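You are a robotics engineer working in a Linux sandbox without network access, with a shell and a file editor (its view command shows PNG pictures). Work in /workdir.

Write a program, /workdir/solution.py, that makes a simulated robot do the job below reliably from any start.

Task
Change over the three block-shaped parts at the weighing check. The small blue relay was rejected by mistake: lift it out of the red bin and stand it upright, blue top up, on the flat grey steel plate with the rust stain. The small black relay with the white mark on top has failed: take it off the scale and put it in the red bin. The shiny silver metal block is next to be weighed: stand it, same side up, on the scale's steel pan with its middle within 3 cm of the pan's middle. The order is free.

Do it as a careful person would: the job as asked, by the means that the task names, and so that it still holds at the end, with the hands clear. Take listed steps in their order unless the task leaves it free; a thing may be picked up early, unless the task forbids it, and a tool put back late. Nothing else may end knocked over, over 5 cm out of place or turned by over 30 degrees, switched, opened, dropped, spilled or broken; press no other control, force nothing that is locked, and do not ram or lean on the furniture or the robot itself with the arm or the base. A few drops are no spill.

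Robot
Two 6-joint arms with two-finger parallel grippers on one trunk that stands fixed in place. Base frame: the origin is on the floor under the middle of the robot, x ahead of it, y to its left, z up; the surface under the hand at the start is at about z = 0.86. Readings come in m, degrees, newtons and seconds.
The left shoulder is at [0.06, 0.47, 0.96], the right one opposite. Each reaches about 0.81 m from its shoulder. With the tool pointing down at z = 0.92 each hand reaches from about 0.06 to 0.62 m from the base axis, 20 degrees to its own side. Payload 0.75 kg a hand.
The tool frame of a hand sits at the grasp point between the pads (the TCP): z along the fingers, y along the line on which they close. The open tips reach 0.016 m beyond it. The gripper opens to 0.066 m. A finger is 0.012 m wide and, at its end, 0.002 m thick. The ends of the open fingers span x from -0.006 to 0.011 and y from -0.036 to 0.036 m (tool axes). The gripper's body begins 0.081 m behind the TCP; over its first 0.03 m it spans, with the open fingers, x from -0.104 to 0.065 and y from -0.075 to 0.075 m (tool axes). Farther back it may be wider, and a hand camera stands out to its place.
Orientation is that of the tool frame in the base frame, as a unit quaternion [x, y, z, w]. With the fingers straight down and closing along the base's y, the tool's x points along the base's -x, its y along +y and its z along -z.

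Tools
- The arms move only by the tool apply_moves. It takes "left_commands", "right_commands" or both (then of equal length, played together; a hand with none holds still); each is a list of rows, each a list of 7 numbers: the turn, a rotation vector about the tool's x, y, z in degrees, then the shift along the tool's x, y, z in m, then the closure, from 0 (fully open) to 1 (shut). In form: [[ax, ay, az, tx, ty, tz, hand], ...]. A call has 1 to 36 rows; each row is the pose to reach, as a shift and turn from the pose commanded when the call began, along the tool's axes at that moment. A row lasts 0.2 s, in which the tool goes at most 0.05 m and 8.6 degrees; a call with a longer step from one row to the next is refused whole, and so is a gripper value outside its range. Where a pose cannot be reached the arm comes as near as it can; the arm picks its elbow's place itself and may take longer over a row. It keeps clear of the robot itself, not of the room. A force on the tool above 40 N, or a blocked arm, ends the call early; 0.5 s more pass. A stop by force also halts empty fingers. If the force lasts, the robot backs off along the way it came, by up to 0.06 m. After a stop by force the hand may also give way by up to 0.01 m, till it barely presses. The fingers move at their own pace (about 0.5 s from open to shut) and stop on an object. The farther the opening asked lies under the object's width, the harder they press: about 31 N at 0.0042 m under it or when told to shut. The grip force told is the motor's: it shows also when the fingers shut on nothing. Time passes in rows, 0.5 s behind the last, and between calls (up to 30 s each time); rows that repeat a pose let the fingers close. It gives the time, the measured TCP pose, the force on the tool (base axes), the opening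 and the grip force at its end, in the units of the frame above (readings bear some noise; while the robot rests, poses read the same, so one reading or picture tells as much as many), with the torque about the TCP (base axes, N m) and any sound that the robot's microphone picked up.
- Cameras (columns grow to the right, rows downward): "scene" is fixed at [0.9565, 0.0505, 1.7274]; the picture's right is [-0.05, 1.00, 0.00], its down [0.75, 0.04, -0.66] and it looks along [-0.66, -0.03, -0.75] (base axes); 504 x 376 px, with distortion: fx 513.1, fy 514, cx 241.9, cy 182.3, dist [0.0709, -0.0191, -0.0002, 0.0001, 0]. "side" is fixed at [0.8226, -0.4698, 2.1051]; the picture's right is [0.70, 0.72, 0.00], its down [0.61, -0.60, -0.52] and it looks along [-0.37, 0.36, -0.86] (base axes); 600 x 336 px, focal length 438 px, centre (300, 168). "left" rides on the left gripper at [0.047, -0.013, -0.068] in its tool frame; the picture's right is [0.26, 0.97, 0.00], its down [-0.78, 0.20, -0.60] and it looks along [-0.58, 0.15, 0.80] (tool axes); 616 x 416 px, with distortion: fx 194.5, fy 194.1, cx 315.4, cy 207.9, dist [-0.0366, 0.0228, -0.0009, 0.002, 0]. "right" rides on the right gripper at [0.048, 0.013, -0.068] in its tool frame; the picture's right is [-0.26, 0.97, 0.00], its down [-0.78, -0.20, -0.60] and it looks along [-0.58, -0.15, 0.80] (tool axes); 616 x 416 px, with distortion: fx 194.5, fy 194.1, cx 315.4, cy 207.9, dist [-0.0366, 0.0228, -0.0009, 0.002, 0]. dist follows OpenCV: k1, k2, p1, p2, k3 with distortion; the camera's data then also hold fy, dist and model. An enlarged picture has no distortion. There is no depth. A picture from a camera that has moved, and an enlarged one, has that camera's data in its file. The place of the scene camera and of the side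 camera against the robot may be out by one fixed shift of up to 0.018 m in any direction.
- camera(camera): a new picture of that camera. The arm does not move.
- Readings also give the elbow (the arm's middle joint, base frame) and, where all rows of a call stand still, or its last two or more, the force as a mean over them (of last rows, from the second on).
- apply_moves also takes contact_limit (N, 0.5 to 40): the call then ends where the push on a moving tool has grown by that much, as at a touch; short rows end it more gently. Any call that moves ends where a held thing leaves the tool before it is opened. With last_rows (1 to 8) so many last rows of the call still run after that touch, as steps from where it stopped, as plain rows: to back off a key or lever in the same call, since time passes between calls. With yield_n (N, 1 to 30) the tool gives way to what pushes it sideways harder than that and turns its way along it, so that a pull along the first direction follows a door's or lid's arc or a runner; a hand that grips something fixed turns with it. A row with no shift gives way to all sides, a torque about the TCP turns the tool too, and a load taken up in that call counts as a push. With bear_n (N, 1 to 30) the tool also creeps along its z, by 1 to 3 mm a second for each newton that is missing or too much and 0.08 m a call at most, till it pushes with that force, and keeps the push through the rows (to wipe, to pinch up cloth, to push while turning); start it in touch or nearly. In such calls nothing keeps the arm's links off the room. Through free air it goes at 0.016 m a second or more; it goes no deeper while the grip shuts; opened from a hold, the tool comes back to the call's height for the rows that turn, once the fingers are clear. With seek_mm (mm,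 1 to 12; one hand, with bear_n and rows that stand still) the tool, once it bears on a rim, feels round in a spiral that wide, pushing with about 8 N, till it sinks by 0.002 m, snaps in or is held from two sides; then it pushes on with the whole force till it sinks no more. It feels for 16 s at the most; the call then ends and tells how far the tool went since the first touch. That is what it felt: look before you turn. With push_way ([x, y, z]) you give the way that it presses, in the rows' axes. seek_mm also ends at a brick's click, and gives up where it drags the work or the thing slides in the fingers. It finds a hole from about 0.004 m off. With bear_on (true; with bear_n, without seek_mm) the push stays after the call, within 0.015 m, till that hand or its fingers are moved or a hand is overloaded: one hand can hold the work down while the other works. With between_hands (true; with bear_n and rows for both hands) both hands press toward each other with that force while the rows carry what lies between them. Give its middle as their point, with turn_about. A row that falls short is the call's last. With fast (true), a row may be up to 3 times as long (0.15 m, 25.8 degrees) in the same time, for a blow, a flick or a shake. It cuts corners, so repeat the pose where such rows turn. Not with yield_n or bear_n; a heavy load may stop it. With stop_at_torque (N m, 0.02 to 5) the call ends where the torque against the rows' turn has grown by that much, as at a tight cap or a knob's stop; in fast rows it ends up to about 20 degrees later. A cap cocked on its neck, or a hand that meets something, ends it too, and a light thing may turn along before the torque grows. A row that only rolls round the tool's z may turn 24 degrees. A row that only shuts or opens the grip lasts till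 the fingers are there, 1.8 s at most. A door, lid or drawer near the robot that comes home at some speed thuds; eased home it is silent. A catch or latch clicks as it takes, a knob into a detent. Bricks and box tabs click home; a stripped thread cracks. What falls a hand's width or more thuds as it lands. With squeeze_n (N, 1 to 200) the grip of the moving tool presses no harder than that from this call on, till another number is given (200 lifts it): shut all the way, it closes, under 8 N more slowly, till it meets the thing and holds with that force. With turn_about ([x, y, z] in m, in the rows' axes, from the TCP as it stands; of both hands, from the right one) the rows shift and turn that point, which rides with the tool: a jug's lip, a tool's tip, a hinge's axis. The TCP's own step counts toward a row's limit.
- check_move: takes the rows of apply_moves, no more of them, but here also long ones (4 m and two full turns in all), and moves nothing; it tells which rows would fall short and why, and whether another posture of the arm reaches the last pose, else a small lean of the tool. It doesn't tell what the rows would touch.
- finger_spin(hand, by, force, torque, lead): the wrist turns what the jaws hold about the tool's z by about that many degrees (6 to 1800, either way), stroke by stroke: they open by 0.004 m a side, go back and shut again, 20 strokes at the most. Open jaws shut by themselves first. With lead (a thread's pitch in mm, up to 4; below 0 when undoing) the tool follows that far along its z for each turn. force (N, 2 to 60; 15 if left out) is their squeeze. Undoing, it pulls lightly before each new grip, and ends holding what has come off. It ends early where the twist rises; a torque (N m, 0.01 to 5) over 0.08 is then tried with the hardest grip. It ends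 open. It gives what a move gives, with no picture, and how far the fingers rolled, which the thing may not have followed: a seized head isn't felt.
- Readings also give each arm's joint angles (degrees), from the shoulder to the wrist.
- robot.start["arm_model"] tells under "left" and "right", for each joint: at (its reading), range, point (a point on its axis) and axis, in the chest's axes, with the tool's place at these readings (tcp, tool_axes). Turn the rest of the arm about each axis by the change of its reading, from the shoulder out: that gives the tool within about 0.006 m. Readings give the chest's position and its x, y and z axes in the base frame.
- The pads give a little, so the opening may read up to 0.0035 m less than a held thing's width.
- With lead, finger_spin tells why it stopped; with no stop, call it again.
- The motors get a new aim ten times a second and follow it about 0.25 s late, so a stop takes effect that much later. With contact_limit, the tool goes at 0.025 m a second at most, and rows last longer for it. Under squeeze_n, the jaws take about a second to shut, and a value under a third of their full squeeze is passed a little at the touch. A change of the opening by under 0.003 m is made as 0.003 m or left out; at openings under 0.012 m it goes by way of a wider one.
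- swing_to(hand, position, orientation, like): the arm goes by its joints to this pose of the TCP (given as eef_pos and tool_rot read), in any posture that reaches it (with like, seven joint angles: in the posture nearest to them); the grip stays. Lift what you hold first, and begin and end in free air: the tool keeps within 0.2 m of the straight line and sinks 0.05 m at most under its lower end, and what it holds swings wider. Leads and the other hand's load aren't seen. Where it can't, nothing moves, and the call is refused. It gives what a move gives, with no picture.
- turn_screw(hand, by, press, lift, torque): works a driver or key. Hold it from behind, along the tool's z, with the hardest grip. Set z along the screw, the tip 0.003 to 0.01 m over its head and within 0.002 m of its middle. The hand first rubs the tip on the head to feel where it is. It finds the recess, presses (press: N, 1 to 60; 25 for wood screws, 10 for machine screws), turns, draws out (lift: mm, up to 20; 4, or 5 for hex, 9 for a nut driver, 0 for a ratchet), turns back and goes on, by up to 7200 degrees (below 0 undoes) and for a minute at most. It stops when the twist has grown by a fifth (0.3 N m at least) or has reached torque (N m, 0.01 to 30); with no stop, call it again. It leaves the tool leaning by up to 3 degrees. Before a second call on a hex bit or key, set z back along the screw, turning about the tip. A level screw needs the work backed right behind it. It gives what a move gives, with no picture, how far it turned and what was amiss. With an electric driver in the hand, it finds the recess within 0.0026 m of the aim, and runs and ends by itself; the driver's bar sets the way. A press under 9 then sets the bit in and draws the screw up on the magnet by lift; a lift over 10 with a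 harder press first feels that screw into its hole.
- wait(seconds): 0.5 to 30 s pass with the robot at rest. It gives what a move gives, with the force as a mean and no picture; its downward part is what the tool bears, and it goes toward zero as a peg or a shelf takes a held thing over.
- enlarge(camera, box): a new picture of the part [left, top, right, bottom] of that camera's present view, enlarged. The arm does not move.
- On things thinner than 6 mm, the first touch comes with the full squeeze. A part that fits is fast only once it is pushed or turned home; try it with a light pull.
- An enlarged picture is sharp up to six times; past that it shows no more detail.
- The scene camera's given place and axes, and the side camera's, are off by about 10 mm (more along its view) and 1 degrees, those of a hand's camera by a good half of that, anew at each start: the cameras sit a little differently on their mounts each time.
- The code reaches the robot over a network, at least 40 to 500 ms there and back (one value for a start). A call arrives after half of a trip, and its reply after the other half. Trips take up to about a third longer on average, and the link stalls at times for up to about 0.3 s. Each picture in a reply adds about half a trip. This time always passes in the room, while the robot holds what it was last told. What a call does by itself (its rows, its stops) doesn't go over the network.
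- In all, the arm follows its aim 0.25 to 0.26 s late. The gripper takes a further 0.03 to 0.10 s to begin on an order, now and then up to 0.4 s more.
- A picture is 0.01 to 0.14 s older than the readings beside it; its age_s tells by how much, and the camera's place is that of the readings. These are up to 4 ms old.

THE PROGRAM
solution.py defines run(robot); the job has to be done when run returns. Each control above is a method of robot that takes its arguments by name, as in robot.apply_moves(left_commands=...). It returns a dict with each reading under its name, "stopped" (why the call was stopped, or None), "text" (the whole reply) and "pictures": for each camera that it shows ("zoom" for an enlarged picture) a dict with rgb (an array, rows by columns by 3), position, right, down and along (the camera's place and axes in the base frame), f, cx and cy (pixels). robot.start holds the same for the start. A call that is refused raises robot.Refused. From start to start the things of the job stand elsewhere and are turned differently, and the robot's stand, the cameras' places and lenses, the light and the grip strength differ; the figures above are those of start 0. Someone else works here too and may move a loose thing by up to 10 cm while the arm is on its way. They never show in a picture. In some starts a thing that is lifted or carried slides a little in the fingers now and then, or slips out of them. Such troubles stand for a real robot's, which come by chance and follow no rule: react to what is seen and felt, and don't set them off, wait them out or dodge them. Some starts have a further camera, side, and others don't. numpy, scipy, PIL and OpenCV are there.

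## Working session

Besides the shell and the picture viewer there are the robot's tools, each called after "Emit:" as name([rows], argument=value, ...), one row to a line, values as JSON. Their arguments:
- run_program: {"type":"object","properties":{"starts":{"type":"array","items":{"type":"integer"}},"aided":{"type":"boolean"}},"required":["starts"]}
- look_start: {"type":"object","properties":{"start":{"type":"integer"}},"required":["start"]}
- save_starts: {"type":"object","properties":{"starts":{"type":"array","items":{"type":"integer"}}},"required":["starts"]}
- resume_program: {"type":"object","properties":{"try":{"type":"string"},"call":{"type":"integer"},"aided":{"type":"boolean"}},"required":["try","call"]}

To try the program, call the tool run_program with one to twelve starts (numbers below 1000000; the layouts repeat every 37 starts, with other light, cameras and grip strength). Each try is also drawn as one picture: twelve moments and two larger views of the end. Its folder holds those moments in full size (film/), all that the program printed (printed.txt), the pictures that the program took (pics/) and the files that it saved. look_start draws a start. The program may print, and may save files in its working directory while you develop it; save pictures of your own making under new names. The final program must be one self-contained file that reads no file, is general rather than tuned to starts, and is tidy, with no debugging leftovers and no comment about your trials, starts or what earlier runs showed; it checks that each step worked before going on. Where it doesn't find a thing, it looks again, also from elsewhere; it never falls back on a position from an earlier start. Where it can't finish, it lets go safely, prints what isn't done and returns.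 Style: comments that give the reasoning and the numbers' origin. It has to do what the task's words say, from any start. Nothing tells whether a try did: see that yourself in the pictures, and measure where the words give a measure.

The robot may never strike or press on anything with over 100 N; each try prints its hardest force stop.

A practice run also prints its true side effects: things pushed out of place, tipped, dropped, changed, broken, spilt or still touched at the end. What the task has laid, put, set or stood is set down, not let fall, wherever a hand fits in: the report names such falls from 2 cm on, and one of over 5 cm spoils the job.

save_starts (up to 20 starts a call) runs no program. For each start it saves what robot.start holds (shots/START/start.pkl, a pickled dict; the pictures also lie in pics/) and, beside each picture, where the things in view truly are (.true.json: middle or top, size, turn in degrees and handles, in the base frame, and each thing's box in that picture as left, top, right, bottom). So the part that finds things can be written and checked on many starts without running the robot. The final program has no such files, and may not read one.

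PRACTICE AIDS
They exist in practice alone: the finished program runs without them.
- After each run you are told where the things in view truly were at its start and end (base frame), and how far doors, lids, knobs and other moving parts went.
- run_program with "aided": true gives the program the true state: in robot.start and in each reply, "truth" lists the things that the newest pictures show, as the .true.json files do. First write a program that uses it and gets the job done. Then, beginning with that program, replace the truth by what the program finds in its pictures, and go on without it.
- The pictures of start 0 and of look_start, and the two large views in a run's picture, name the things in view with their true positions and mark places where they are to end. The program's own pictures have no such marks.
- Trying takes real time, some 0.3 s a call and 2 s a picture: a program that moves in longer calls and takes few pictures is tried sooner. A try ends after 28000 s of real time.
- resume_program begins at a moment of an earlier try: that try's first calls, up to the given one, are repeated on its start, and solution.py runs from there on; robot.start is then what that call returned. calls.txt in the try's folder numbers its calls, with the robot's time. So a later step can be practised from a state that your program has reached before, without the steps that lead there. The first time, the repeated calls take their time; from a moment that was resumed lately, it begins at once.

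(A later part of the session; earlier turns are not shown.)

```bash
cd /workdir; ls; wc -l src/*.py; cat build.py
```

```text
bl.py
build.py
ce.py
cfg.py
cs.py
dev.py
ds
ed.py
ef.py
exp.py
ff.py
fr.py
fr2.py
fr3.py
fr4.py
fric.npy
gt.py
hooks.py
inj.py
inj2.py
mkds.py
mkexp.py
mlib.py
mont.py
mv.py
mvd.py
ov.py
pics
r1.py
raw.py
reg.pkl
reg2.pkl
rp.py
runs
shots
show.py
sl.py
sm.py
solution.py
src
src_v1
src_v2
start0
t1.py
t10.py
t11.py
t12.py
t13.py
t14.py
t15.py
t16.py
t17.py
t18.py
t19.py
t2.py
t3.py
t4.py
t5.py
t6.py
t7.py
t8.py
t9.py
tb.py
tt.py
tz.py
tz2.py
v
  204 src/a_base.py
  193 src/b_view.py
  519 src/c_world.py
  304 src/d_plan.py
  163 src/e_arm.py
  263 src/f_job.py
 1646 total
import glob,sys,re
s=''.join(open(f).read() for f in sorted(glob.glob('/workdir/src/*.py')))
if len(sys.argv)>1 and sys.argv[1]=='final':
    s=''.join(l for l in s.splitlines(True) if 'self.dbg' not in l)
else:
    s+=open('/workdir/hooks.py').read()
    for f in sys.argv[1:]: s+=open(f).read()
compile(s,'solution.py','exec');open('/workdir/solution.py','w').write(s);print(len(s.splitlines()),'lines')
```

```bash
cd /workdir; cat src/a_base.py src/b_view.py
```

```text
"""Change over the three parts at the weighing check.

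Blue relay: red bin -> steel plate.  Black relay: scale -> red bin.  Silver block: bench -> pan.

The arms' readings are off by degrees, so the hand cameras do the measuring.  Outlines of the
bin, pan, plate and fingertips are fitted to every picture, and one Kalman filter turns the fits
into joint offsets, camera mounts and the places of the things.  A small planner then picks arm,
grip and path from reach and clearance.  Neither arm reaches both bin and pan's middle, so a part
may be set down once between the arms.  Every step is checked in a fresh picture.

Lengths are in metres and angles in radians.  A pose is a 4 x 4 matrix in the base frame.
"""
import itertools

import cv2
import numpy as np
from scipy.ndimage import gaussian_filter1d, maximum_filter1d, minimum_filter1d
from scipy.spatial.transform import Rotation

DEG = np.pi / 180
UP = np.array([0.0, 0.0, 1.0])
SIDES = ("left", "right")

# The bench height is given by the task; the other sizes are measured on the things themselves.
BENCH = 0.86
RELAY_SIZE = (0.027, 0.027, 0.046)
BLOCK_SIZE = (0.042, 0.054, 0.046)
BLOCK_ROUNDING = 0.004
BLOCK_INSET = (0.0325, 0.0455)       # the crisp flat in its top, which no other face has
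PLATE_SIZE = (0.170, 0.090, 0.010)
PAN_SIZE = (0.280, 0.290, 0.050)     # the height is that of the pan over the bench
PANEL_SIZE = (0.080, 0.300, 0.036)   # the scale's strip with keys and display, on the pan's -x side
BIN_SIZE = (0.231, 0.148, 0.127)     # at the rim; the open front is on the bin's -x side
BIN_TAPER = (0.004, 0.005)           # each wall stands this much farther in at the bottom
BIN_FRONT = 0.083                    # height of the low front wall
BIN_FLANGE = 0.015                   # the side walls reach this far round the front
BIN_WALL = 0.004                     # thickness of the walls and the floor

# The gripper in its tool frame: from the task's figures, and from pictures where these give none.
FULL_OPENING = 0.066
TIP = 0.016                          # the fingertips reach this far beyond the TCP
PAD_X = 0.0025                       # the middle of the pads lies this far along the tool's x
# A finger's sections from the tip back: z, x from, x to, and y from, y to beyond the opening.
FINGER = ((TIP, -0.0028, 0.0078, 0.0, 0.0003),
          (-0.020, -0.0143, 0.015, 0.003, 0.016),
          (-0.040, -0.022, 0.023, 0.005, 0.027),
          (-0.056, -0.028, 0.032, 0.007, 0.029),
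          (-0.081, -0.021, 0.022, 0.008, 0.029))
# The rest of the hand as profiles (x, z), each with its half width in y.
HAND = ((0.076, ((-0.031, -0.107), (-0.021, -0.081), (0, -0.081), (0.021, -0.081), (0.031, -0.107))),
        (0.025, ((0.04, -0.077), (0.065, -0.077), (0.065, -0.097))),                       # camera
        (0.026, ((-0.04, -0.091), (-0.048, -0.118), (-0.068, -0.118), (-0.105, -0.10),
                 (-0.118, -0.13))),                                                        # bracket
        (0.035, ((0.035, -0.107), (0.04, -0.23), (-0.04, -0.23), (-0.035, -0.107))))       # wrist


def frame(shift=(0, 0, 0), turn=(0, 0, 0)):
    """The pose with this shift and this rotation vector."""
    pose = np.eye(4)
    pose[:3, :3] = cv2.Rodrigues(np.array(turn, float))[0]
    pose[:3, 3] = shift
    return pose


def offset(start, end):
    """Shift and rotation vector that lead from one pose to another, in the first one's axes."""
    step = np.linalg.inv(start) @ end
    return np.r_[step[:3, 3], Rotation.from_matrix(step[:3, :3]).as_rotvec()]


def carry(pose, points):
    """Points given in a frame, in the frame's parent; for a stack of poses, a stack of sets."""
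    return points @ np.swapaxes(pose[..., :3, :3], -1, -2) + pose[..., None, :3, 3]


def into(pose, points):
    return (points - pose[:3, 3]) @ pose[:3, :3]


def unit(vectors):
    return vectors / (np.linalg.norm(vectors, axis=-1, keepdims=True) + 1e-12)


def dot(a, b):
    return (a * b).sum(axis=-1)


def wrap(angle, period=2 * np.pi):
    return (angle + period / 2) % period - period / 2


def ring(x0, x1, y0, y1, z):
    return np.array([(x0, y0, z), (x1, y0, z), (x1, y1, z), (x0, y1, z)], float)


def centred_ring(length, width, z):
    return ring(-length / 2, length / 2, -width / 2, width / 2, z)


def ring_edges(corners):
    return [(corners[i], corners[(i + 1) % 4]) for i in range(4)]


def prism(low, high):
    """Faces and edges of the solid between two rings of four corners."""
    walls = [(low[i], low[(i + 1) % 4], high[(i + 1) % 4], high[i]) for i in range(4)]
    return np.array([low, high] + walls), ring_edges(low) + ring_edges(high) + list(zip(low, high))


def along_edges(edges, spacing, margin=0.0):
    """Points on these edges, leaving out a margin at the corners, and the edges' directions."""
    points, ways = [], []
    for a, b in edges:
        length = np.linalg.norm(b - a)
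        count = max(2, round((length - 2 * margin) / spacing) + 1)
        points.append(a + np.linspace(margin, length - margin, count)[:, None] * unit(b - a))
        ways.append(np.tile(unit(b - a), (count, 1)))
    return np.vstack(points), np.vstack(ways)


def first_hit(faces, eye, points):
    """Where the ray from the eye to each point first meets a face: 1 at the point, inf for never."""
    rays = points - eye
    nearest = np.full(len(points), np.inf)
    for face in faces:
        # A ray passes through a convex face if it is on the same side of all four edges.
        sides = rays @ np.cross(face - eye, np.roll(face, -1, axis=0) - eye).T
        normal = np.cross(face[2] - face[0], face[3] - face[1])
        share = (face[0] - eye) @ normal / (rays @ normal + 1e-18)
        through = ((sides > 0).all(1) | (sides < 0).all(1)) & (share > 0)
        nearest[through] = np.minimum(nearest, share)[through]
    return nearest


def finger_rings(opening):
    """For each finger the rings of its sections, from the tip back."""
    return [[ring(x0, x1, sign * (opening / 2 + y0), sign * (opening / 2 + y1), z)
             for z, x0, x1, y0, y1 in FINGER] for sign in (-1, 1)]


def finger_faces(opening):
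    return np.vstack([prism(a, b)[0] for rings in finger_rings(opening)
                      for a, b in zip(rings, rings[1:])])


def bin_shape():
    """Faces and edges of the bin: a floor, three high walls and a low front between flanges."""
    length, width, height = BIN_SIZE
    top = centred_ring(length, width, height)
    low = centred_ring(length - 2 * BIN_TAPER[0], width - 2 * BIN_TAPER[1], 0)
    lip = low + (top - low) * BIN_FRONT / height
    faces = [low, (low[3], low[0], lip[0], lip[3])]
    faces += [(low[i], low[i + 1], top[i + 1], top[i]) for i in range(3)]
    edges = ring_edges(top)[:3] + ring_edges(low) + [(lip[3], lip[0])] + list(zip(low, top))
    for corner, inward in ((0, BIN_FLANGE), (3, -BIN_FLANGE)):
        foot, head = lip[corner] + (0, inward, 0), top[corner] + (0, inward, 0)
        faces.append((lip[corner], foot, head, top[corner]))
        edges.append((foot, head))
    return np.array(faces), edges


class Linkage:
    """An arm's geometry: two links from the shoulder to a wrist whose three axes meet."""

    def __init__(self, model, chest):
        points = np.array(model["point"]) + chest
        self.shoulder = points[1]
        self.upper = np.linalg.norm(points[3] - points[1])
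        self.fore = np.linalg.norm(points[5] - points[3])
        self.hand = np.linalg.norm(np.array(model["tcp"]) + chest - points[5])

    def wrist(self, tool):
        return tool[..., :3, 3] - self.hand * tool[..., :3, 2]

    def stretch(self, tool):
        """Distance from the shoulder to the wrist."""
        return np.linalg.norm(self.wrist(tool) - self.shoulder, axis=-1)

    def joints(self, tool):
        """Axis and a point on it for each of the six joints, with the elbow up."""
        wrist, fingers = self.wrist(tool), tool[..., :3, 2]
        span = np.minimum(self.stretch(tool), self.upper + self.fore - 1e-4)[..., None]
        out = unit(wrist - self.shoulder)
        across = unit(np.cross(UP, out))
        reach = (span ** 2 + self.upper ** 2 - self.fore ** 2) / (2 * span)
        rise = np.sqrt(np.maximum(self.upper ** 2 - reach ** 2, 0))
        elbow = self.shoulder + reach * out + rise * np.cross(out, across)
        forearm = unit(wrist - elbow)
        axes = (UP, across, across, forearm, unit(np.cross(forearm, fingers)), fingers)
        return axes, (self.shoulder, self.shoulder, elbow, wrist, wrist, wrist)

    def angles(self, tool):
        """The six joint angles; the last is the roll from where the hand camera faces the shoulder."""
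        (_, across, _, forearm, hinge, fingers), (_, _, elbow, _, _, _) = self.joints(tool)
        out, upper = np.cross(across, UP), elbow - self.shoulder
        turns = (((1, 0, 0), out, UP), (out, upper, across), (upper, forearm, across),
                 (across, hinge, forearm), (forearm, fingers, hinge), (hinge, tool[..., :3, 1], fingers))
        return np.stack([np.arctan2(dot(np.cross(a, b), axis), dot(a, b)) for a, b, axis in turns], -1)

    def shifted(self, tool, offsets):
        """Where the tool gets to if each joint turns on by its offset."""
        for axis, point, angle in reversed(list(zip(*self.joints(tool), offsets))):
            tool = frame(point, axis * angle) @ frame(-point) @ tool
        return tool


# ---------------------------------------------------------------------------------- pictures

def sample(image, pixels):
    pixels = pixels.astype(np.float32)
    return cv2.remap(image, pixels[..., 0], pixels[..., 1], cv2.INTER_LINEAR,
                     borderMode=cv2.BORDER_REPLICATE)


def soft(value, low, high):
    """0 below low, 1 above high."""
    return np.clip((value - low) / (high - low), 0, 1)


class View:
    """One picture with its lens, its camera's pose as told, and maps of the colours that matter."""

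    def __init__(self, camera, picture):
        self.camera = camera
        self.told = np.eye(4)
        axes = np.column_stack([picture[key] for key in ("right", "down", "along")])
        self.told[:3, :3] = Rotation.from_matrix(axes).as_matrix()
        self.told[:3, 3] = picture["position"]
        self.focal = np.array([picture["f"], picture.get("fy", picture["f"])])
        self.centre = np.array([picture["cx"], picture["cy"]]) - 0.5   # counted from pixel middles
        self.distortion = np.array(picture.get("dist", np.zeros(5)), float)
        self.rgb = cv2.GaussianBlur(picture["rgb"].astype(np.float32) / 255, (0, 0), 0.6)
        self.extent = np.array(self.rgb.shape[1::-1])
        self.masked = np.zeros(self.rgb.shape[:2], np.float32)
        # Colours are judged by ratios, which hold under any light; the 0.05 quiets dark grain.
        r, g, b = cv2.split(self.rgb)
        red = soft((r - np.maximum(g, b)) / (r + 0.05), 0.15, 0.45)
        blue = soft((b - np.maximum(r, g)) / (b + 0.05), 0.2, 0.35)
        dark = soft(self.rgb.max(axis=2), 0.50, 0.34) * (1 - red)
        rust = soft((r - g) / (r + 0.05), 0.06, 0.16) * (1 - red)
        grain = cv2.morphologyEx(cv2.GaussianBlur(g, (0, 0), 0.8), cv2.MORPH_GRADIENT, np.ones((3, 3)))
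        metal = (1 - red) * (1 - blue) * (1 - rust) * soft(r, 0.2, 0.3) * soft(grain, 0.16, 0.06)
        slate = soft(g, 0.65, 0.5) * soft((b - r) / (b + 0.05), -0.1, -0.02)
        self.colours = {"red": red, "blue": blue, "black": dark * (1 - blue), "rust": rust,
                        "metal": metal, "slate": slate}
        # Images for edges.  All but the first must rise toward a thing's inside; relays and
        # fingers are all low in red against whatever is behind them.
        self.channels = {"any": self.rgb, "red": 0.5 * red, "shade": -r, "light": g}

    def pixels(self, points):
        """Pixels of points in the camera's frame, and which of them fall in the picture."""
        depth = np.maximum(points[..., 2], 1e-3)
        x, y = np.clip(points[..., 0] / depth, -3, 3), np.clip(points[..., 1] / depth, -3, 3)
        k1, k2, p1, p2, k3 = self.distortion
        r2 = x * x + y * y
        gain = 1 + r2 * (k1 + r2 * (k2 + r2 * k3))
        bent = np.stack([x * gain + 2 * p1 * x * y + p2 * (r2 + 2 * x * x),
                         y * gain + 2 * p2 * x * y + p1 * (r2 + 2 * y * y)], axis=-1)
        pixels = bent * self.focal + self.centre
        # The lens formula folds back far outside the picture, so the angle is limited as well.
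        widest = 1.2 * np.linalg.norm(np.maximum(self.centre, self.extent - self.centre) / self.focal)
        inside = (pixels > 2).all(-1) & (pixels < self.extent - 3).all(-1)
        return pixels, inside & (points[..., 2] > 0.02) & (r2 < widest ** 2)

    def mask_out(self, faces):
        """Marks as unusable the pixels that show these faces, given in the camera's frame."""
        columns, rows = self.extent // 4
        grid = np.stack(np.meshgrid(np.arange(columns), np.arange(rows)), -1).reshape(-1, 1, 2)
        lens = np.array([[self.focal[0], 0, self.centre[0]], [0, self.focal[1], self.centre[1]],
                         [0, 0, 1]])
        rays = cv2.undistortPoints(grid * 4.0 + 1.5, lens, self.distortion).reshape(-1, 2)
        hit = np.isfinite(first_hit(faces, np.zeros(3), np.c_[rays, np.ones(len(rays))]))
        mask = cv2.dilate(hit.reshape(rows, columns).astype(np.float32), np.ones((3, 3)))
        self.masked += cv2.resize(mask, tuple(self.extent), interpolation=cv2.INTER_NEAREST)


def silhouette(faces, edges, eye, spacing, margin):
    """The points of a solid's edges that lie on its outline, and the way inward from each."""
    points, ways = along_edges(edges, spacing, margin)
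    side = unit(np.cross(ways, points - eye))
    covered = [np.isfinite(first_hit(faces, eye, points + step * side)) for step in (3e-4, -3e-4)]
    on_outline = covered[0] != covered[1]
    return points[on_outline], (side * np.where(covered[0], 1, -1)[:, None])[on_outline]


def rim(corners, eye, spacing, margin):
    """Points round a flat face, and for each a way across its edge."""
    points, ways = along_edges(ring_edges(corners), spacing, margin)
    return points, unit(np.cross(ways, points - eye))


def edge_strength(contrast):
    """Contrast over two pixels as a value from 0 to 1; a faint but real edge (0.06) gives 0.5."""
    return contrast ** 2 / (contrast ** 2 + 0.06 ** 2)


class Outline:
    """A model's edge points as a picture should show them if the model stands at a given pose."""

    def __init__(self, view, model, pose, cover):
        runs = model.outline(into(pose, np.zeros(3)))
        points, inward = (np.vstack([run[k] for run in runs]) for k in (1, 2))
        kinds = np.concatenate([[run[0]] * len(run[1]) for run in runs])
        placed = carry(pose, points)
        pixels, usable = view.pixels(placed)
        usable &= first_hit(cover, np.zeros(3), placed) > 0.97
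        usable &= sample(view.masked, pixels[None])[0] == 0
        self.view, self.kinds = view, kinds[usable]
        self.share, self.count = usable.mean(), usable.sum()
        points, inward, placed = points[usable], inward[usable], placed[usable]
        self.pixels = pixels[usable]
        # How the pixel moves as the point moves along each of the model's axes.
        flow = np.stack([view.pixels(placed + 1e-5 * axis)[0] - self.pixels
                         for axis in pose[:3, :3].T], axis=-1) / 1e-5
        ways = np.cross(inward, points - into(pose, np.zeros(3)))
        self.tangent = unit(np.einsum("nij,nj->ni", flow, ways))
        normal = self.tangent[:, ::-1] * (-1, 1)
        self.normal = normal * np.sign(np.einsum("ni,nij,nj->n", normal, flow, inward))[:, None]
        slope = np.einsum("ni,nij->nj", self.normal, flow)
        self.jacobian = np.c_[slope, np.cross(points, slope)]
        self.scale = np.linalg.norm(slope, axis=1)       # pixels per metre

    def contrast(self, reach):
        """Edge contrast at each pixel step across the outline, from -reach to reach."""
        steps = np.arange(-reach - 1, reach + 2)[None, :, None]
        line = self.pixels[:, None] + steps * self.normal[:, None]
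        contrast = np.zeros((self.count, 2 * reach + 1))
        for kind in set(self.kinds):
            image = self.view.channels[kind]
            profile = sum(sample(image, line + k * self.tangent[:, None]) for k in (-1.5, 0, 1.5))
            rise = (profile[:, 2:] - profile[:, :-2]) / 3
            rise = np.linalg.norm(rise, axis=2) / 1.5 if kind == "any" else np.maximum(rise, 0)
            contrast[self.kinds == kind] = rise[self.kinds == kind]
        return contrast * (sample(self.view.masked, line[:, 1:-1]) == 0)


def best_shift(outline, reach, mean, spread, rng):
    """The pose change that lays most of the outline on edges, by ever narrower random trials."""
    contrast = outline.contrast(reach)
    strength = contrast / (contrast + 0.1)
    stiffness = np.linalg.inv(spread)
    centre, cloud = mean, spread
    for blur in np.geomspace(max(reach / 10, 1), 0.8, 8):
        smooth = gaussian_filter1d(strength, blur, axis=1) * np.sqrt(blur)
        smooth = np.pad(smooth - smooth.mean(axis=1, keepdims=True), ((0, 0), (1, 1)))
        trials = rng.multivariate_normal(centre, cloud, 2000, check_valid="ignore")
        steps = np.clip(np.rint(trials @ outline.jacobian.T) + reach + 1, 0, 2 * reach + 2)
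        score = smooth[np.arange(outline.count), steps.astype(int)].sum(axis=1)
        score -= 0.5 * (((trials - mean) @ stiffness) * (trials - mean)).sum(axis=1)
        best = trials[np.argsort(-score)[:40]]
        centre, cloud = best.mean(axis=0), 1.3 * np.cov(best.T)
    return centre


class Fit:
    """A model fitted to a picture, starting from a pose in the camera's frame and its covariance.

    match is the share of the visible outline that lies on an edge, share the visible part of
    the outline, and information the inverse covariance that the picture alone gives the pose.
    """

    def __init__(self, view, model, start, spread, cover):
        self.pose, self.match, self.share, self.information = start, 0.0, 0.0, np.zeros((6, 6))
        rng = np.random.default_rng(0)
        for narrowing in (1.0, 0.05, None, None, None):
            outline = Outline(view, model, self.pose, cover)
            self.share = outline.share
            if outline.count < 8:
                self.match = 0.0
                return
            back = offset(self.pose, start)
            if narrowing is None:
                step = self._refine(outline, back, spread)
            else:
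                play = np.sqrt((outline.jacobian @ (narrowing * spread) * outline.jacobian).sum(1))
                reach = int(np.clip(3 * np.percentile(play, 80), 4, 45))
                step = best_shift(outline, reach, np.zeros(6), narrowing * spread, rng)
            self.pose = self.pose @ frame(step[:3], step[3:])

    def _refine(self, outline, back, spread):
        """One robust least-squares step onto the nearest edges."""
        contrast = outline.contrast(3)
        steps = np.arange(-3, 4)
        peaked = (contrast * np.exp(-steps ** 2 / 18)) ** 4 + 1e-20
        gaps = peaked @ steps / peaked.sum(axis=1)
        strength = edge_strength(contrast.max(axis=1))
        # Half a pixel of noise and 0.7 mm of model error, which some four neighbours share.
        variance = 0.5 ** 2 + (0.0007 * outline.scale) ** 2
        jacobian, stiffness, step = outline.jacobian, np.linalg.inv(spread), np.zeros(6)
        for _ in range(4):
            agreement = 1 / (1 + (jacobian @ step - gaps) ** 2 / (2 * variance))
            weight = strength * agreement / (4 * variance)
            self.information = jacobian.T @ (jacobian * weight[:, None])
            step = np.linalg.solve(self.information + stiffness,
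                                   jacobian.T @ (weight * gaps) + stiffness @ back)
        self.match = float(np.mean(strength * agreement))
        return step
```

```bash
cd /workdir; cat src/c_world.py
```

```text
# ------------------------------------------------------------------------------------ things

BIN_FLOOR, PLATE_TOP, PAN_TOP = BENCH + BIN_WALL, BENCH + PLATE_SIZE[2], BENCH + PAN_SIZE[2]
WHOLE_BENCH = ((0.43, 0.0), 0.58)         # middle and radius of a search
LEVELS = (BENCH, BIN_FLOOR, PLATE_TOP, BENCH + PANEL_SIZE[2], PAN_TOP)


def patch(x0, x1, y0, y1, z):
    """Sample points spread over a level rectangle."""
    return np.array([(x, y, z) for x in np.linspace(x0, x1, 4) for y in np.linspace(y0, y1, 4)])


def solid(x0, x1, y0, y1, z0, z1):
    """A box for clearance tests: middle and half sizes."""
    low, high = np.array([x0, y0, z0]), np.array([x1, y1, z1])
    return (low + high) / 2, (high - low) / 2


class Fingertips:
    """The last 36 mm of both fingers; their outline tells where the hand camera is mounted."""

    def __init__(self, opening):
        self.solids = [prism(rings[0], rings[1]) for rings in finger_rings(opening)]

    def outline(self, eye):
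        return [("shade", *silhouette(faces, edges[:4] + edges[8:], eye, 0.002, 0.001))
                for faces, edges in self.solids]


class Shape:
    """A thing in one attitude, with its origin in the middle of its underside.

    patches lists colours and where they must show; period is the range of turns to tell apart;
    cell is the step of a search for it; enough is the score that counts as seen.  The bin's and
    the scale's fronts are on the worker's side, so half a turn covers them.
    """
    channel = "any"
    upright = True
    righting = np.zeros(3)                  # the turn that stands a lying part up again

    def __init__(self, size, period, cell, enough, patches):
        self.size, self.period, self.cell, self.enough = np.array(size), period, cell, enough
        self.patches = patches
        length, width, height = size
        self.top = centred_ring(length, width, height)
        self.faces, self.edges = prism(centred_ring(length, width, 0), self.top)
        self.solids = [solid(-length / 2, length / 2, -width / 2, width / 2, 0, height)]
        self.decks = self.solids                                   # what a part can stand on

    def outline(self, eye):
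        """Runs of edge points seen from the eye: the image they show in, points, ways inward."""
        return [(self.channel, *rim(self.top, eye, self.size[0] / 15, 0.012))]


class Bin(Shape):
    channel = "red"

    def __init__(self):
        x, y, z = BIN_SIZE[0] / 2, BIN_SIZE[1] / 2, BIN_SIZE[2]
        super().__init__(BIN_SIZE, np.pi, 0.005, 0.45,
                         [("red", patch(-0.3 * x, 0.9 * x, -0.85 * y, 0.85 * y, z))])
        self.faces, self.edges = bin_shape()
        wall = BIN_WALL
        self.solids = [solid(-x, x, -y, -y + wall, 0, z), solid(-x, x, y - wall, y, 0, z),
                       solid(x - 3 * wall, x, -y, y, 0, z),      # with its stacking ledge
                       solid(-x, -x + 2 * wall, -y, y, 0, BIN_FRONT),
                       solid(-x, -x + wall, -y, -y + BIN_FLANGE, 0, z),
                       solid(-x, -x + wall, y - BIN_FLANGE, y, 0, z)]
        self.decks = [solid(-x, x, -y, y, 0, wall)]

    def outline(self, eye):
        return [(self.channel, *silhouette(self.faces, self.edges, eye, 0.01, 0.01))]


class Scale(Shape):
    """The scale, with its origin under the middle of the pan."""

    def __init__(self):
        x, y, z = PAN_SIZE[0] / 2, PAN_SIZE[1] / 2, PAN_SIZE[2]
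        depth, width, height = PANEL_SIZE
        super().__init__(PAN_SIZE, np.pi, 0.005, 0.35,
                         [("metal", patch(-0.8 * x, 0.8 * x, -0.8 * y, 0.8 * y, z)),
                          ("slate", patch(-x - 0.06, -x - 0.025, -0.9 * y, -0.25 * y, height))])
        self.solids.append(solid(-x - depth, x + 0.005, -width / 2, width / 2, 0, height))


class Plate(Shape):
    def __init__(self):
        z = PLATE_SIZE[2]
        super().__init__(PLATE_SIZE, np.pi, 0.003, 0.35,
                         [("rust", patch(-0.012, 0.012, -0.01, 0.01, z)),
                          ("metal", np.vstack([patch(0.04, 0.055, -0.032, 0.032, z),
                                               patch(-0.055, -0.04, -0.032, 0.032, z)]))])


class Relay(Shape):
    """A coloured cover on a black skirt a third of the height; when lying, its top faces +x."""
    channel = "shade"

    def __init__(self, colour, upright):
        side, _, height = RELAY_SIZE
        if upright:
            super().__init__(RELAY_SIZE, np.pi / 2, 0.0015, 0.52,
                             [(colour, patch(-0.011, 0.011, -0.011, 0.011, height))])
        else:
            super().__init__((height, side, side), 2 * np.pi, 0.0015, 0.52,
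                             [(colour, patch(-0.002, 0.02, -0.011, 0.011, side)),
                              ("black", patch(-0.02, -0.013, -0.011, 0.011, side))])
            self.righting = np.array([0, -np.pi / 2, 0])
        self.upright = upright

    def outline(self, eye):
        return [(self.channel, *silhouette(self.faces, self.edges, eye, 0.003, 0.003))]


class Block(Shape):
    """A shiny box with rounded edges.  Its sides mirror the bench and hardly show."""
    channel = "light"

    def __init__(self, size, period, righting):
        x, y, z = size[0] / 2 - BLOCK_ROUNDING, size[1] / 2 - BLOCK_ROUNDING, size[2]
        super().__init__(size, period, 0.0015, 0.42,
                         [("metal", patch(-0.6 * x, 0.6 * x, -0.6 * y, 0.6 * y, z))])
        self.righting, self.upright = np.array(righting), not any(righting)
        self.crown = ring(-x, x, -y, y, z - BLOCK_ROUNDING)
        self.core = prism(ring(-x, x, -y, y, BLOCK_ROUNDING / 2), self.crown)
        self.flat = centred_ring(*(BLOCK_INSET if self.upright else (2 * x, 2 * y)), z)

    def outline(self, eye):
        border, inward = silhouette(*self.core, eye, 0.003, 0.001)
        runs = [("any", border - BLOCK_ROUNDING * inward, inward)]
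        if np.linalg.norm(eye) < 0.22:
            return runs + [("any", *rim(self.flat, eye, 0.002, 0.003))]
        # From afar the flat's border is too fine to see.  The top then mirrors the ceiling, and is
        # bright as far round each edge as the mirrored ray rises by 40 degrees.
        points, ways = along_edges(ring_edges(self.crown), 0.003, 0.001)
        toward = unit(eye - points - ways * dot(eye - points, ways)[:, None])
        normals = unit(toward + unit(np.cross(ways, UP) + 0.9 * UP))
        return runs + [("light", points + BLOCK_ROUNDING * normals, np.cross(toward, ways))]


class Thing:
    """Something on the bench.  Its x, y and turn are in the filter; base is its underside's z."""

    def __init__(self, name, *shapes):
        self.name, self.shapes, self.shape = name, shapes, shapes[0]
        self.base, self.known = BENCH, False


def top_face_candidates(view, camera, shape, base, middle, radius, cover, allowed):
    """The likeliest places (x, y, turn) for a shape within a square about the middle.

    The picture is laid flat on the plane of the shape's top.  There the top is a rectangle of
    known size, and each place and turn is scored by the edges and colours that it would cover.
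    """
    cell = shape.cell
    inner = int(radius / cell) + 1
    border = int(0.85 * max(shape.size[:2]) / cell) + 2
    steps = np.arange(-inner - border, inner + border + 1) * cell
    grid = np.stack(np.meshgrid(middle[0] + steps, middle[1] + steps, [base + shape.size[2]]), -1)[:, :, 0]
    pixels, usable = view.pixels(into(camera, grid))
    usable &= sample(view.masked, pixels) == 0
    coarse = grid[::4, ::4]
    clear = first_hit(cover, np.zeros(3), into(camera, coarse.reshape(-1, 3))) > 0.97
    clear = clear.reshape(coarse.shape[:2]).repeat(4, 0).repeat(4, 1)
    usable &= clear[:len(steps), :len(steps)]
    core = np.s_[border:-border, border:-border]
    wanted = usable[core] & allowed(grid[core])
    if not wanted.any():
        return []
    # Only the rectangle that holds wanted places is worked through.
    left, up, columns, rows = cv2.boundingRect(wanted.astype(np.uint8))
    crop = np.s_[up:up + rows + 2 * border, left:left + columns + 2 * border]
    grid, pixels, usable = grid[crop], pixels[crop], usable[crop]
    wanted = wanted[up:up + rows, left:left + columns]
    flat = sample(view.channels[shape.channel], pixels).reshape(*usable.shape, -1)
    dy, dx = np.gradient(flat, axis=(0, 1))
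    xx, xy, yy = (4 * (a * b).mean(axis=2) for a, b in ((dx, dx), (dx, dy), (dy, dy)))
    # What cannot be seen counts a little, so that a partly hidden thing is still found.
    colours = [np.where(usable, sample(view.colours[name], pixels), 0.4) for name, _ in shape.patches]

    def mean_at(image, points, turn):
        cells = np.rint(carry(frame(turn=turn * UP), points) / cell).astype(int) + border
        return sum(image[j:j + rows, i:i + columns] for i, j, _ in cells) / len(cells)

    best, best_turn = np.zeros((rows, columns)), np.zeros((rows, columns))
    turn_step = 3 * cell / max(shape.size[:2])       # moves a corner by about two cells
    for turn in np.linspace(-0.5, 0.5, int(shape.period / turn_step), endpoint=False) * shape.period:
        c, s = np.cos(turn), np.sin(turn)
        first = np.sqrt(np.abs(c * c * xx + 2 * c * s * xy + s * s * yy))
        second = np.sqrt(np.abs(xx + yy - first ** 2))
        facing = [edge_strength(np.maximum(a - 0.7 * b, 0)) for a, b in ((second, first), (first, second))]
        facing = [np.where(usable, cv2.dilate(e.astype(np.float32), np.ones((3, 3))), 0.3) for e in facing]
        sides = [mean_at(facing[k % 2], np.linspace(0.88 * a + 0.12 * b, 0.12 * a + 0.88 * b, 7), turn)
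                 for k, (a, b) in enumerate(ring_edges(shape.top))]
        score = np.mean([np.sqrt(side + 0.05) for side in sides], axis=0) ** 2
        for image, (_, points) in zip(colours, shape.patches):
            score = score * mean_at(image, points, turn)
        best_turn[score > best] = turn
        best = np.maximum(best, score)
    best *= wanted
    found = []
    for _ in range(3):
        j, i = np.unravel_index(best.argmax(), best.shape)
        if best[j, i] > max(0.08, 0.5 * found[0][0] if found else 0):
            found.append((best[j, i], *grid[j + border, i + border, :2], best_turn[j, i]))
        cv2.circle(best, (int(i), int(j)), int(0.4 * min(shape.size[:2]) / cell), 0, -1)
    return [np.array(place) for _, *place in found]


class Sighting:
    """A shape fitted to a view at a place (x, y, turn) on a base, and how well it agrees."""

    def __init__(self, view, camera, shape, base, fit, cover, by_colour):
        self.view, self.shape, self.base, self.fit = view, shape, base, fit
        self.place = place_of(camera @ fit.pose)
        self.colour = 1.0
        for name, points in shape.patches if by_colour else []:
            points = carry(fit.pose, points)
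            pixels, usable = view.pixels(points)
            usable &= sample(view.masked, pixels[None])[0] == 0
            usable &= first_hit(cover, np.zeros(3), points) > 0.97
            usable &= -unit(points) @ fit.pose[:3, 2] > 0.4       # a grazing look shows only reflections
            if usable.mean() > 0.25:
                self.colour = min(self.colour, sample(view.colours[name], pixels[None])[0][usable].mean())
        # Print, glare and shadows may spoil up to 40 % of a patch; half an outline is plenty.
        self.likeness = fit.match * soft(self.colour, 0.15, 0.6)
        self.score = self.likeness * soft(fit.share, 0.1, 0.5) ** 0.5
        self.good = self.score > shape.enough
        # A view speaks for or against the thing by how much of it shows, in full from 60 pixels.
        pixels = shape.size.max() * view.focal[0] / np.linalg.norm(fit.pose[:3, 3])
        self.weight = soft(fit.share, 0.15, 0.6) * min(pixels / 60, 1)
        self.evidence = self.weight * (self.likeness - shape.enough)


class World:
    """A Kalman filter over the robot's errors and the things' places."""

    # How far a loose thing may be from where a search or an earlier look put it: x, y, turn.
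    LOOSE = np.array([0.006, 0.006, 8 * DEG])

    def __init__(self, start):
        self.bin, self.scale = Thing("red bin", Bin()), Thing("scale", Scale())
        self.plate = Thing("steel plate", Plate())
        self.blue = Thing("blue relay", Relay("blue", True), Relay("blue", False))
        self.black = Thing("black relay", Relay("black", True), Relay("black", False))
        # The block's width and height are too alike to tell apart.  So it is sought as upright or
        # on end, and only a close look at its upper face shows that it has rolled over.
        across, length = (BLOCK_SIZE[0] + BLOCK_SIZE[2]) / 2, BLOCK_SIZE[1]
        self.block = Thing("silver block", Block(BLOCK_SIZE, np.pi, (0, 0, 0)),
                           Block((across, across, length), np.pi / 2, (np.pi / 2, 0, 0)))
        self.rolled = Block((across, length, across), 2 * np.pi, (0, np.pi / 2, 0))
        self.fixtures = (self.bin, self.scale, self.plate)
        self.parts = (self.blue, self.black, self.block)
        self.things = self.fixtures + self.parts
        self.blue.base, self.black.base = BIN_FLOOR, PAN_TOP       # where the task says they are
        self.links, self.mounts = {}, {}
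        self.snags = {side: [] for side in SIDES}                  # poses in which an arm was stopped
        # Starting doubts, after the task's figures: tool off by 2 to 6 degrees, mostly in the
        # wrist; hand cameras by 6 mm and 0.6 degrees; fixed ones by 10 + 18 mm and 1 degree.
        doubts = {thing: self.LOOSE for thing in self.things}
        for side in SIDES:
            self.links[side] = Linkage(start["arm_model"][side], np.array(start["chest position"]))
            self.mounts[side] = np.linalg.inv(tool_reading(start, side)) @ View(side, start["pictures"][side]).told
            doubts[side, "joints"] = np.array([1, 1, 1.2, 2.5, 2.5, 2.5]) * DEG
            doubts[side] = [0.006] * 3 + [0.5 * DEG] * 3
        self.fixed_cameras = [name for name in start["pictures"] if name not in SIDES]
        for name in self.fixed_cameras:
            doubts[name] = [0.015, 0.015, 0.022] + [1.2 * DEG] * 3
        ends = np.cumsum([len(doubt) for doubt in doubts.values()])
        self.slots = {key: np.arange(end - len(doubts[key]), end) for key, end in zip(doubts, ends)}
        self.state = np.zeros(ends[-1])
        self.covariance = np.diag(np.concatenate(list(doubts.values())) ** 2)

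    # Poses that follow from the state.

    def true_tool(self, side, reading, state=None):
        state = self.state if state is None else state
        return self.links[side].shifted(reading, state[self.slots[side, "joints"]])

    def reading_for(self, side, tool):
        """What the arm reads when its tool truly has this pose."""
        reading = tool
        for _ in range(3):
            reading = reading @ np.linalg.inv(self.true_tool(side, reading)) @ tool
        return reading

    def camera_pose(self, view, state=None):
        state = self.state if state is None else state
        pose, error = view.told, state[self.slots[view.camera]]
        if view.camera in SIDES:
            mount = self.mounts[view.camera]
            pose = self.true_tool(view.camera, pose @ np.linalg.inv(mount), state) @ mount
        return pose @ frame(error[:3], error[3:])

    def place(self, thing):
        return self.state[self.slots[thing]]

    def pose(self, thing):
        return standing(self.place(thing), thing.base)

    def within(self, thing, points, margin):
        """Which points lie over the thing, at least the margin inside its border."""
        return (np.abs(into(self.pose(thing), points)[..., :2]) < thing.shape.size[:2] / 2 - margin).all(-1)

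    def ground(self, points):
        """The height of the surface under each point."""
        height = np.full(points.shape[:-1], BENCH)
        for thing in self.fixtures:
            for middle, half in thing.shape.decks * thing.known:
                over = (np.abs(into(self.pose(thing), points) - middle)[..., :2] < half[:2]).all(-1)
                height = np.where(over, np.maximum(height, BENCH + middle[2] + half[2]), height)
        return height

    def clearance(self, points, without=None, grace=0.0):
        """How near each set of points (sets by points by 3) comes to the bench and the things.

        Points with a grace are meant to come close to what the part stands on, and count as that
        much higher over bench, plate and scale.
        """
        raised = points + np.multiply.outer(grace, UP)
        nearest = raised[..., 2].min(axis=-1) - BENCH
        for thing in self.things:
            if thing.known and thing is not without:
                local = into(self.pose(thing), raised if thing in (self.plate, self.scale) else points)
                x, y, z = np.moveaxis(local, -1, 0).astype(np.float32)
                for middle, half in thing.shape.solids:
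                    gap = sum(np.maximum(np.abs(along - m) - h, 0) ** 2
                              for along, m, h in zip((x, y, z), middle.tolist(), half.tolist()))
                    nearest = np.minimum(nearest, np.sqrt(gap.min(axis=-1)))
        return nearest

    # The filter.

    def put(self, thing, shape, base, place):
        """Starts a thing afresh at a place, unrelated to all that was known of it."""
        slot = self.slots[thing]
        thing.shape, thing.base, thing.known = shape, base, True
        self.state[slot] = place
        self.covariance[slot, :] = self.covariance[:, slot] = 0
        self.covariance[slot, slot] = (self.LOOSE * 10) ** 2

    def arm_moved(self, side, distance):
        """The offsets change with posture and load: about 0.3 degrees over 0.2 m."""
        slot = self.slots[side, "joints"]
        self.covariance[slot, slot] += (np.array([0.15, 0.2, 0.2, 0.3, 0.3, 0.3]) * DEG) ** 2 * distance / 0.2

    def _slope(self, relative, state, keys):
        """A pose that depends on the state, and its derivative."""
        pose, slope = relative(state), np.zeros((6, len(state)))
        for index in np.concatenate([self.slots[key] for key in keys]):
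            slope[:, index] = offset(pose, relative(state + 1e-6 * (np.arange(len(state)) == index))) / 1e-6
        return pose, slope

    def _camera_keys(self, view):
        return [view.camera] + [(view.camera, "joints")] * (view.camera in SIDES)

    def _update(self, relative, keys, fit):
        """Takes in a fitted pose, relinearising since the first errors are several degrees."""
        state = self.state
        for _ in range(3):
            pose, slope = self._slope(relative, state, keys)
            shared = self.covariance @ slope.T
            gain = shared @ np.linalg.solve(np.eye(6) + fit.information @ slope @ shared, fit.information)
            state = self.state + gain @ (slope @ (state - self.state) - offset(fit.pose, pose))
        self.state = state
        self.covariance = self.covariance - gain @ shared.T
        self.covariance = (self.covariance + self.covariance.T) / 2

    # Looking.

    def hand_view(self, side, picture, faces):
        """A hand camera's view with these faces, given in the tool's frame, masked out."""
        view = View(side, picture)
        view.mask_out(carry(self._tool_in_camera(side, self.state), faces))
        return view

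    def shows_top(self, view):
        """Whether the block's upper face is its top, judged in a close-up.

        Going outward, the top stays even and then ends in a step; other faces shade off slowly.
        """
        pose = np.linalg.inv(self.camera_pose(view)) @ self.pose(self.block)
        points, ways = along_edges(ring_edges(self.block.shape.flat), 0.002, 0.006)
        outward = np.cross(ways, UP)
        # On the sides that face away from the camera, the outline would pass for that step.
        near = dot(outward, into(pose, np.zeros(3)) - points) > 0
        steps = np.arange(-0.008, 0.003, 0.0002)[:, None, None]
        lines = points[near] + steps * outward[near]
        shade = sum(sample(view.channels["light"], view.pixels(carry(pose, lines + k * ways[near]))[0])
                    for k in (-0.0006, 0, 0.0006)) / 3
        change = np.abs(shade[2:] - shade[:-2])
        # Each change from 3 mm inside the border on, against the largest that lies 0.8 mm or more within it.
        sharpness = change[25:] / (np.maximum.accumulate(change)[21:-4] + 0.005)
        self.dbg=np.percentile(sharpness.max(axis=0),[25,50,75])
        return np.median(sharpness.max(axis=0)) > 3

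    def _tool_in_camera(self, side, state):
        error = state[self.slots[side]]
        return np.linalg.inv(self.mounts[side] @ frame(error[:3], error[3:]))

    def find_mount(self, side, picture, opening):
        """Fits the fingertips; tells whether they were seen well enough to count."""
        def relative(state):
            return self._tool_in_camera(side, state)

        pose, slope = self._slope(relative, self.state, [side])
        fit = Fit(View(side, picture), Fingertips(opening), pose, slope @ self.covariance @ slope.T, [])
        if fit.match > 0.6:
            self._update(relative, [side], fit)
        return fit.match > 0.6

    def _cover(self, camera, thing):
        """Faces of the bin and the scale that may hide the thing, in the camera's frame."""
        return [into(camera, carry(self.pose(other), face)) for other in (self.bin, self.scale)
                if other.known and other is not thing for face in other.shape.faces]

    def _sight(self, view, thing, shape, base, place, doubt, by_colour=True):
        """Fits a shape near a place.  Without a doubt, the place is the filter's and as sure."""
        def relative(state):
            return np.linalg.inv(self.camera_pose(view, state)) @ standing(state[slot], base)

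        slot, state = self.slots[thing], self.state.copy()
        state[slot] = place
        keys = self._camera_keys(view) + [thing] * (doubt is None)
        pose, slope = self._slope(relative, state, keys)
        spread = slope @ self.covariance @ slope.T + np.diag([0.001] * 3 + [0.2 * DEG] * 3) ** 2
        if doubt is not None:
            # The search has absorbed the camera's error along the bench; tilt and height remain.
            level = np.array([0, 0, 1, 1, 1, 0])
            spread = spread * np.outer(level, level) + np.diag(np.insert(doubt, 2, [0, 0, 0])) ** 2
        camera = self.camera_pose(view)
        cover = self._cover(camera, thing)
        return Sighting(view, camera, shape, base, Fit(view, shape, pose, spread, cover), cover, by_colour)

    def check(self, view, thing):
        """The thing as it shows at its known place."""
        doubt = None if thing in (self.bin, self.scale) else self.LOOSE
        return self._sight(view, thing, thing.shape, thing.base, self.place(thing), doubt, thing in self.parts)

    def search(self, view, thing, middle, radius, fallen):
        """Sightings within the radius; a fallen part may lie on any side and on anything."""
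        camera, sightings = self.camera_pose(view), []
        cover = self._cover(camera, thing)
        options = itertools.product(thing.shapes, LEVELS) if fallen else [(thing.shape, thing.base)]
        for shape, base in options:
            def allowed(points):
                if thing in self.fixtures:
                    return on_bench(points)
                free = on_bench(points) & (np.abs(self.ground(points) - base) < 1e-4)
                for other in self.parts:
                    if other.known and other is not thing:
                        free &= ~self.within(other, points, 0)
                return free

            doubt = np.array([4 * shape.cell, 4 * shape.cell, 8 * DEG])
            for place in top_face_candidates(view, camera, shape, base, middle, radius, cover, allowed):
                sightings.append(self._sight(view, thing, shape, base, place, doubt))
        return [sighting for sighting in sightings if sighting.good]

    def locate(self, thing, views, middle, radius, fallen=False):
        """Finds the thing anew, at the place that the views together speak for most."""
        found = [sighting for view in views for sighting in self.search(view, thing, middle, radius, fallen)]
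        found = sorted(found, key=lambda sighting: -sighting.evidence)[:8]
        trials = [[first] + [self._sight(view, thing, first.shape, first.base, first.place, self.LOOSE)
                             for view in views if view is not first.view] for first in found]
        best = max(trials, key=lambda trial: sum(s.evidence for s in trial), default=[])
        self.dbg=[(round(sum(s.evidence for s in t),2),t[0].place[:2].round(2)) for t in trials]
        thing.known = sum(s.evidence for s in best) > 0
        for sighting in best if thing.known else []:
            if sighting.good:
                self.accept(thing, sighting, afresh=sighting is best[0])
        return thing.known

    def refresh(self, thing, view):
        """Looks for a known thing at its place and round it, and returns the best sighting."""
        sighting, before = self.check(view, thing), self.place(thing).copy()
        expected = sighting
        # Someone may have moved it, by 0.1 m at most.  Large things are often partly hidden by an
        # arm, so for them a poor match means little unless most of the outline is in view.
        if thing in self.parts and sighting.score < 0.65 or sighting.weight > 0.8 and sighting.score < 0.4:
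            for rival in self.search(view, thing, before, 0.11, False):
                if rival.score > max(expected.score, thing.shape.enough) + 0.1 and rival.score > sighting.score:
                    sighting = rival
        if sighting.good:
            change = sighting.place - before
            moved = np.hypot(*change[:2]) > 0.008 or abs(wrap(change[2], thing.shape.period)) > 8 * DEG
            self.accept(thing, sighting, afresh=moved and (thing in self.parts or sighting is not expected))
        return sighting

    def accept(self, thing, sighting, afresh):
        def relative(state):
            return np.linalg.inv(self.camera_pose(view, state)) @ standing(state[self.slots[thing]], thing.base)

        view = sighting.view
        if afresh:
            self.put(thing, sighting.shape, sighting.base, sighting.place)
        self._update(relative, self._camera_keys(view) + [thing], sighting.fit)


def standing(place, base):
    return frame((place[0], place[1], base), place[2] * UP)


def place_of(pose):
    return np.array([pose[0, 3], pose[1, 3], np.arctan2(pose[1, 0], pose[0, 0])])


def on_bench(points):
    """The part of the bench that the arms serve: in front of the robot and between its shoulders."""
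    return (points[..., 0] > 0.18) & (points[..., 0] < 0.68) & (np.abs(points[..., 1]) < 0.58)


def tool_reading(reply, side):
    tool = frame(reply[side + "_eef_pos"])
    tool[:3, :3] = Rotation.from_quat(reply[side + "_tool_rot"]).as_matrix()
    return tool
```

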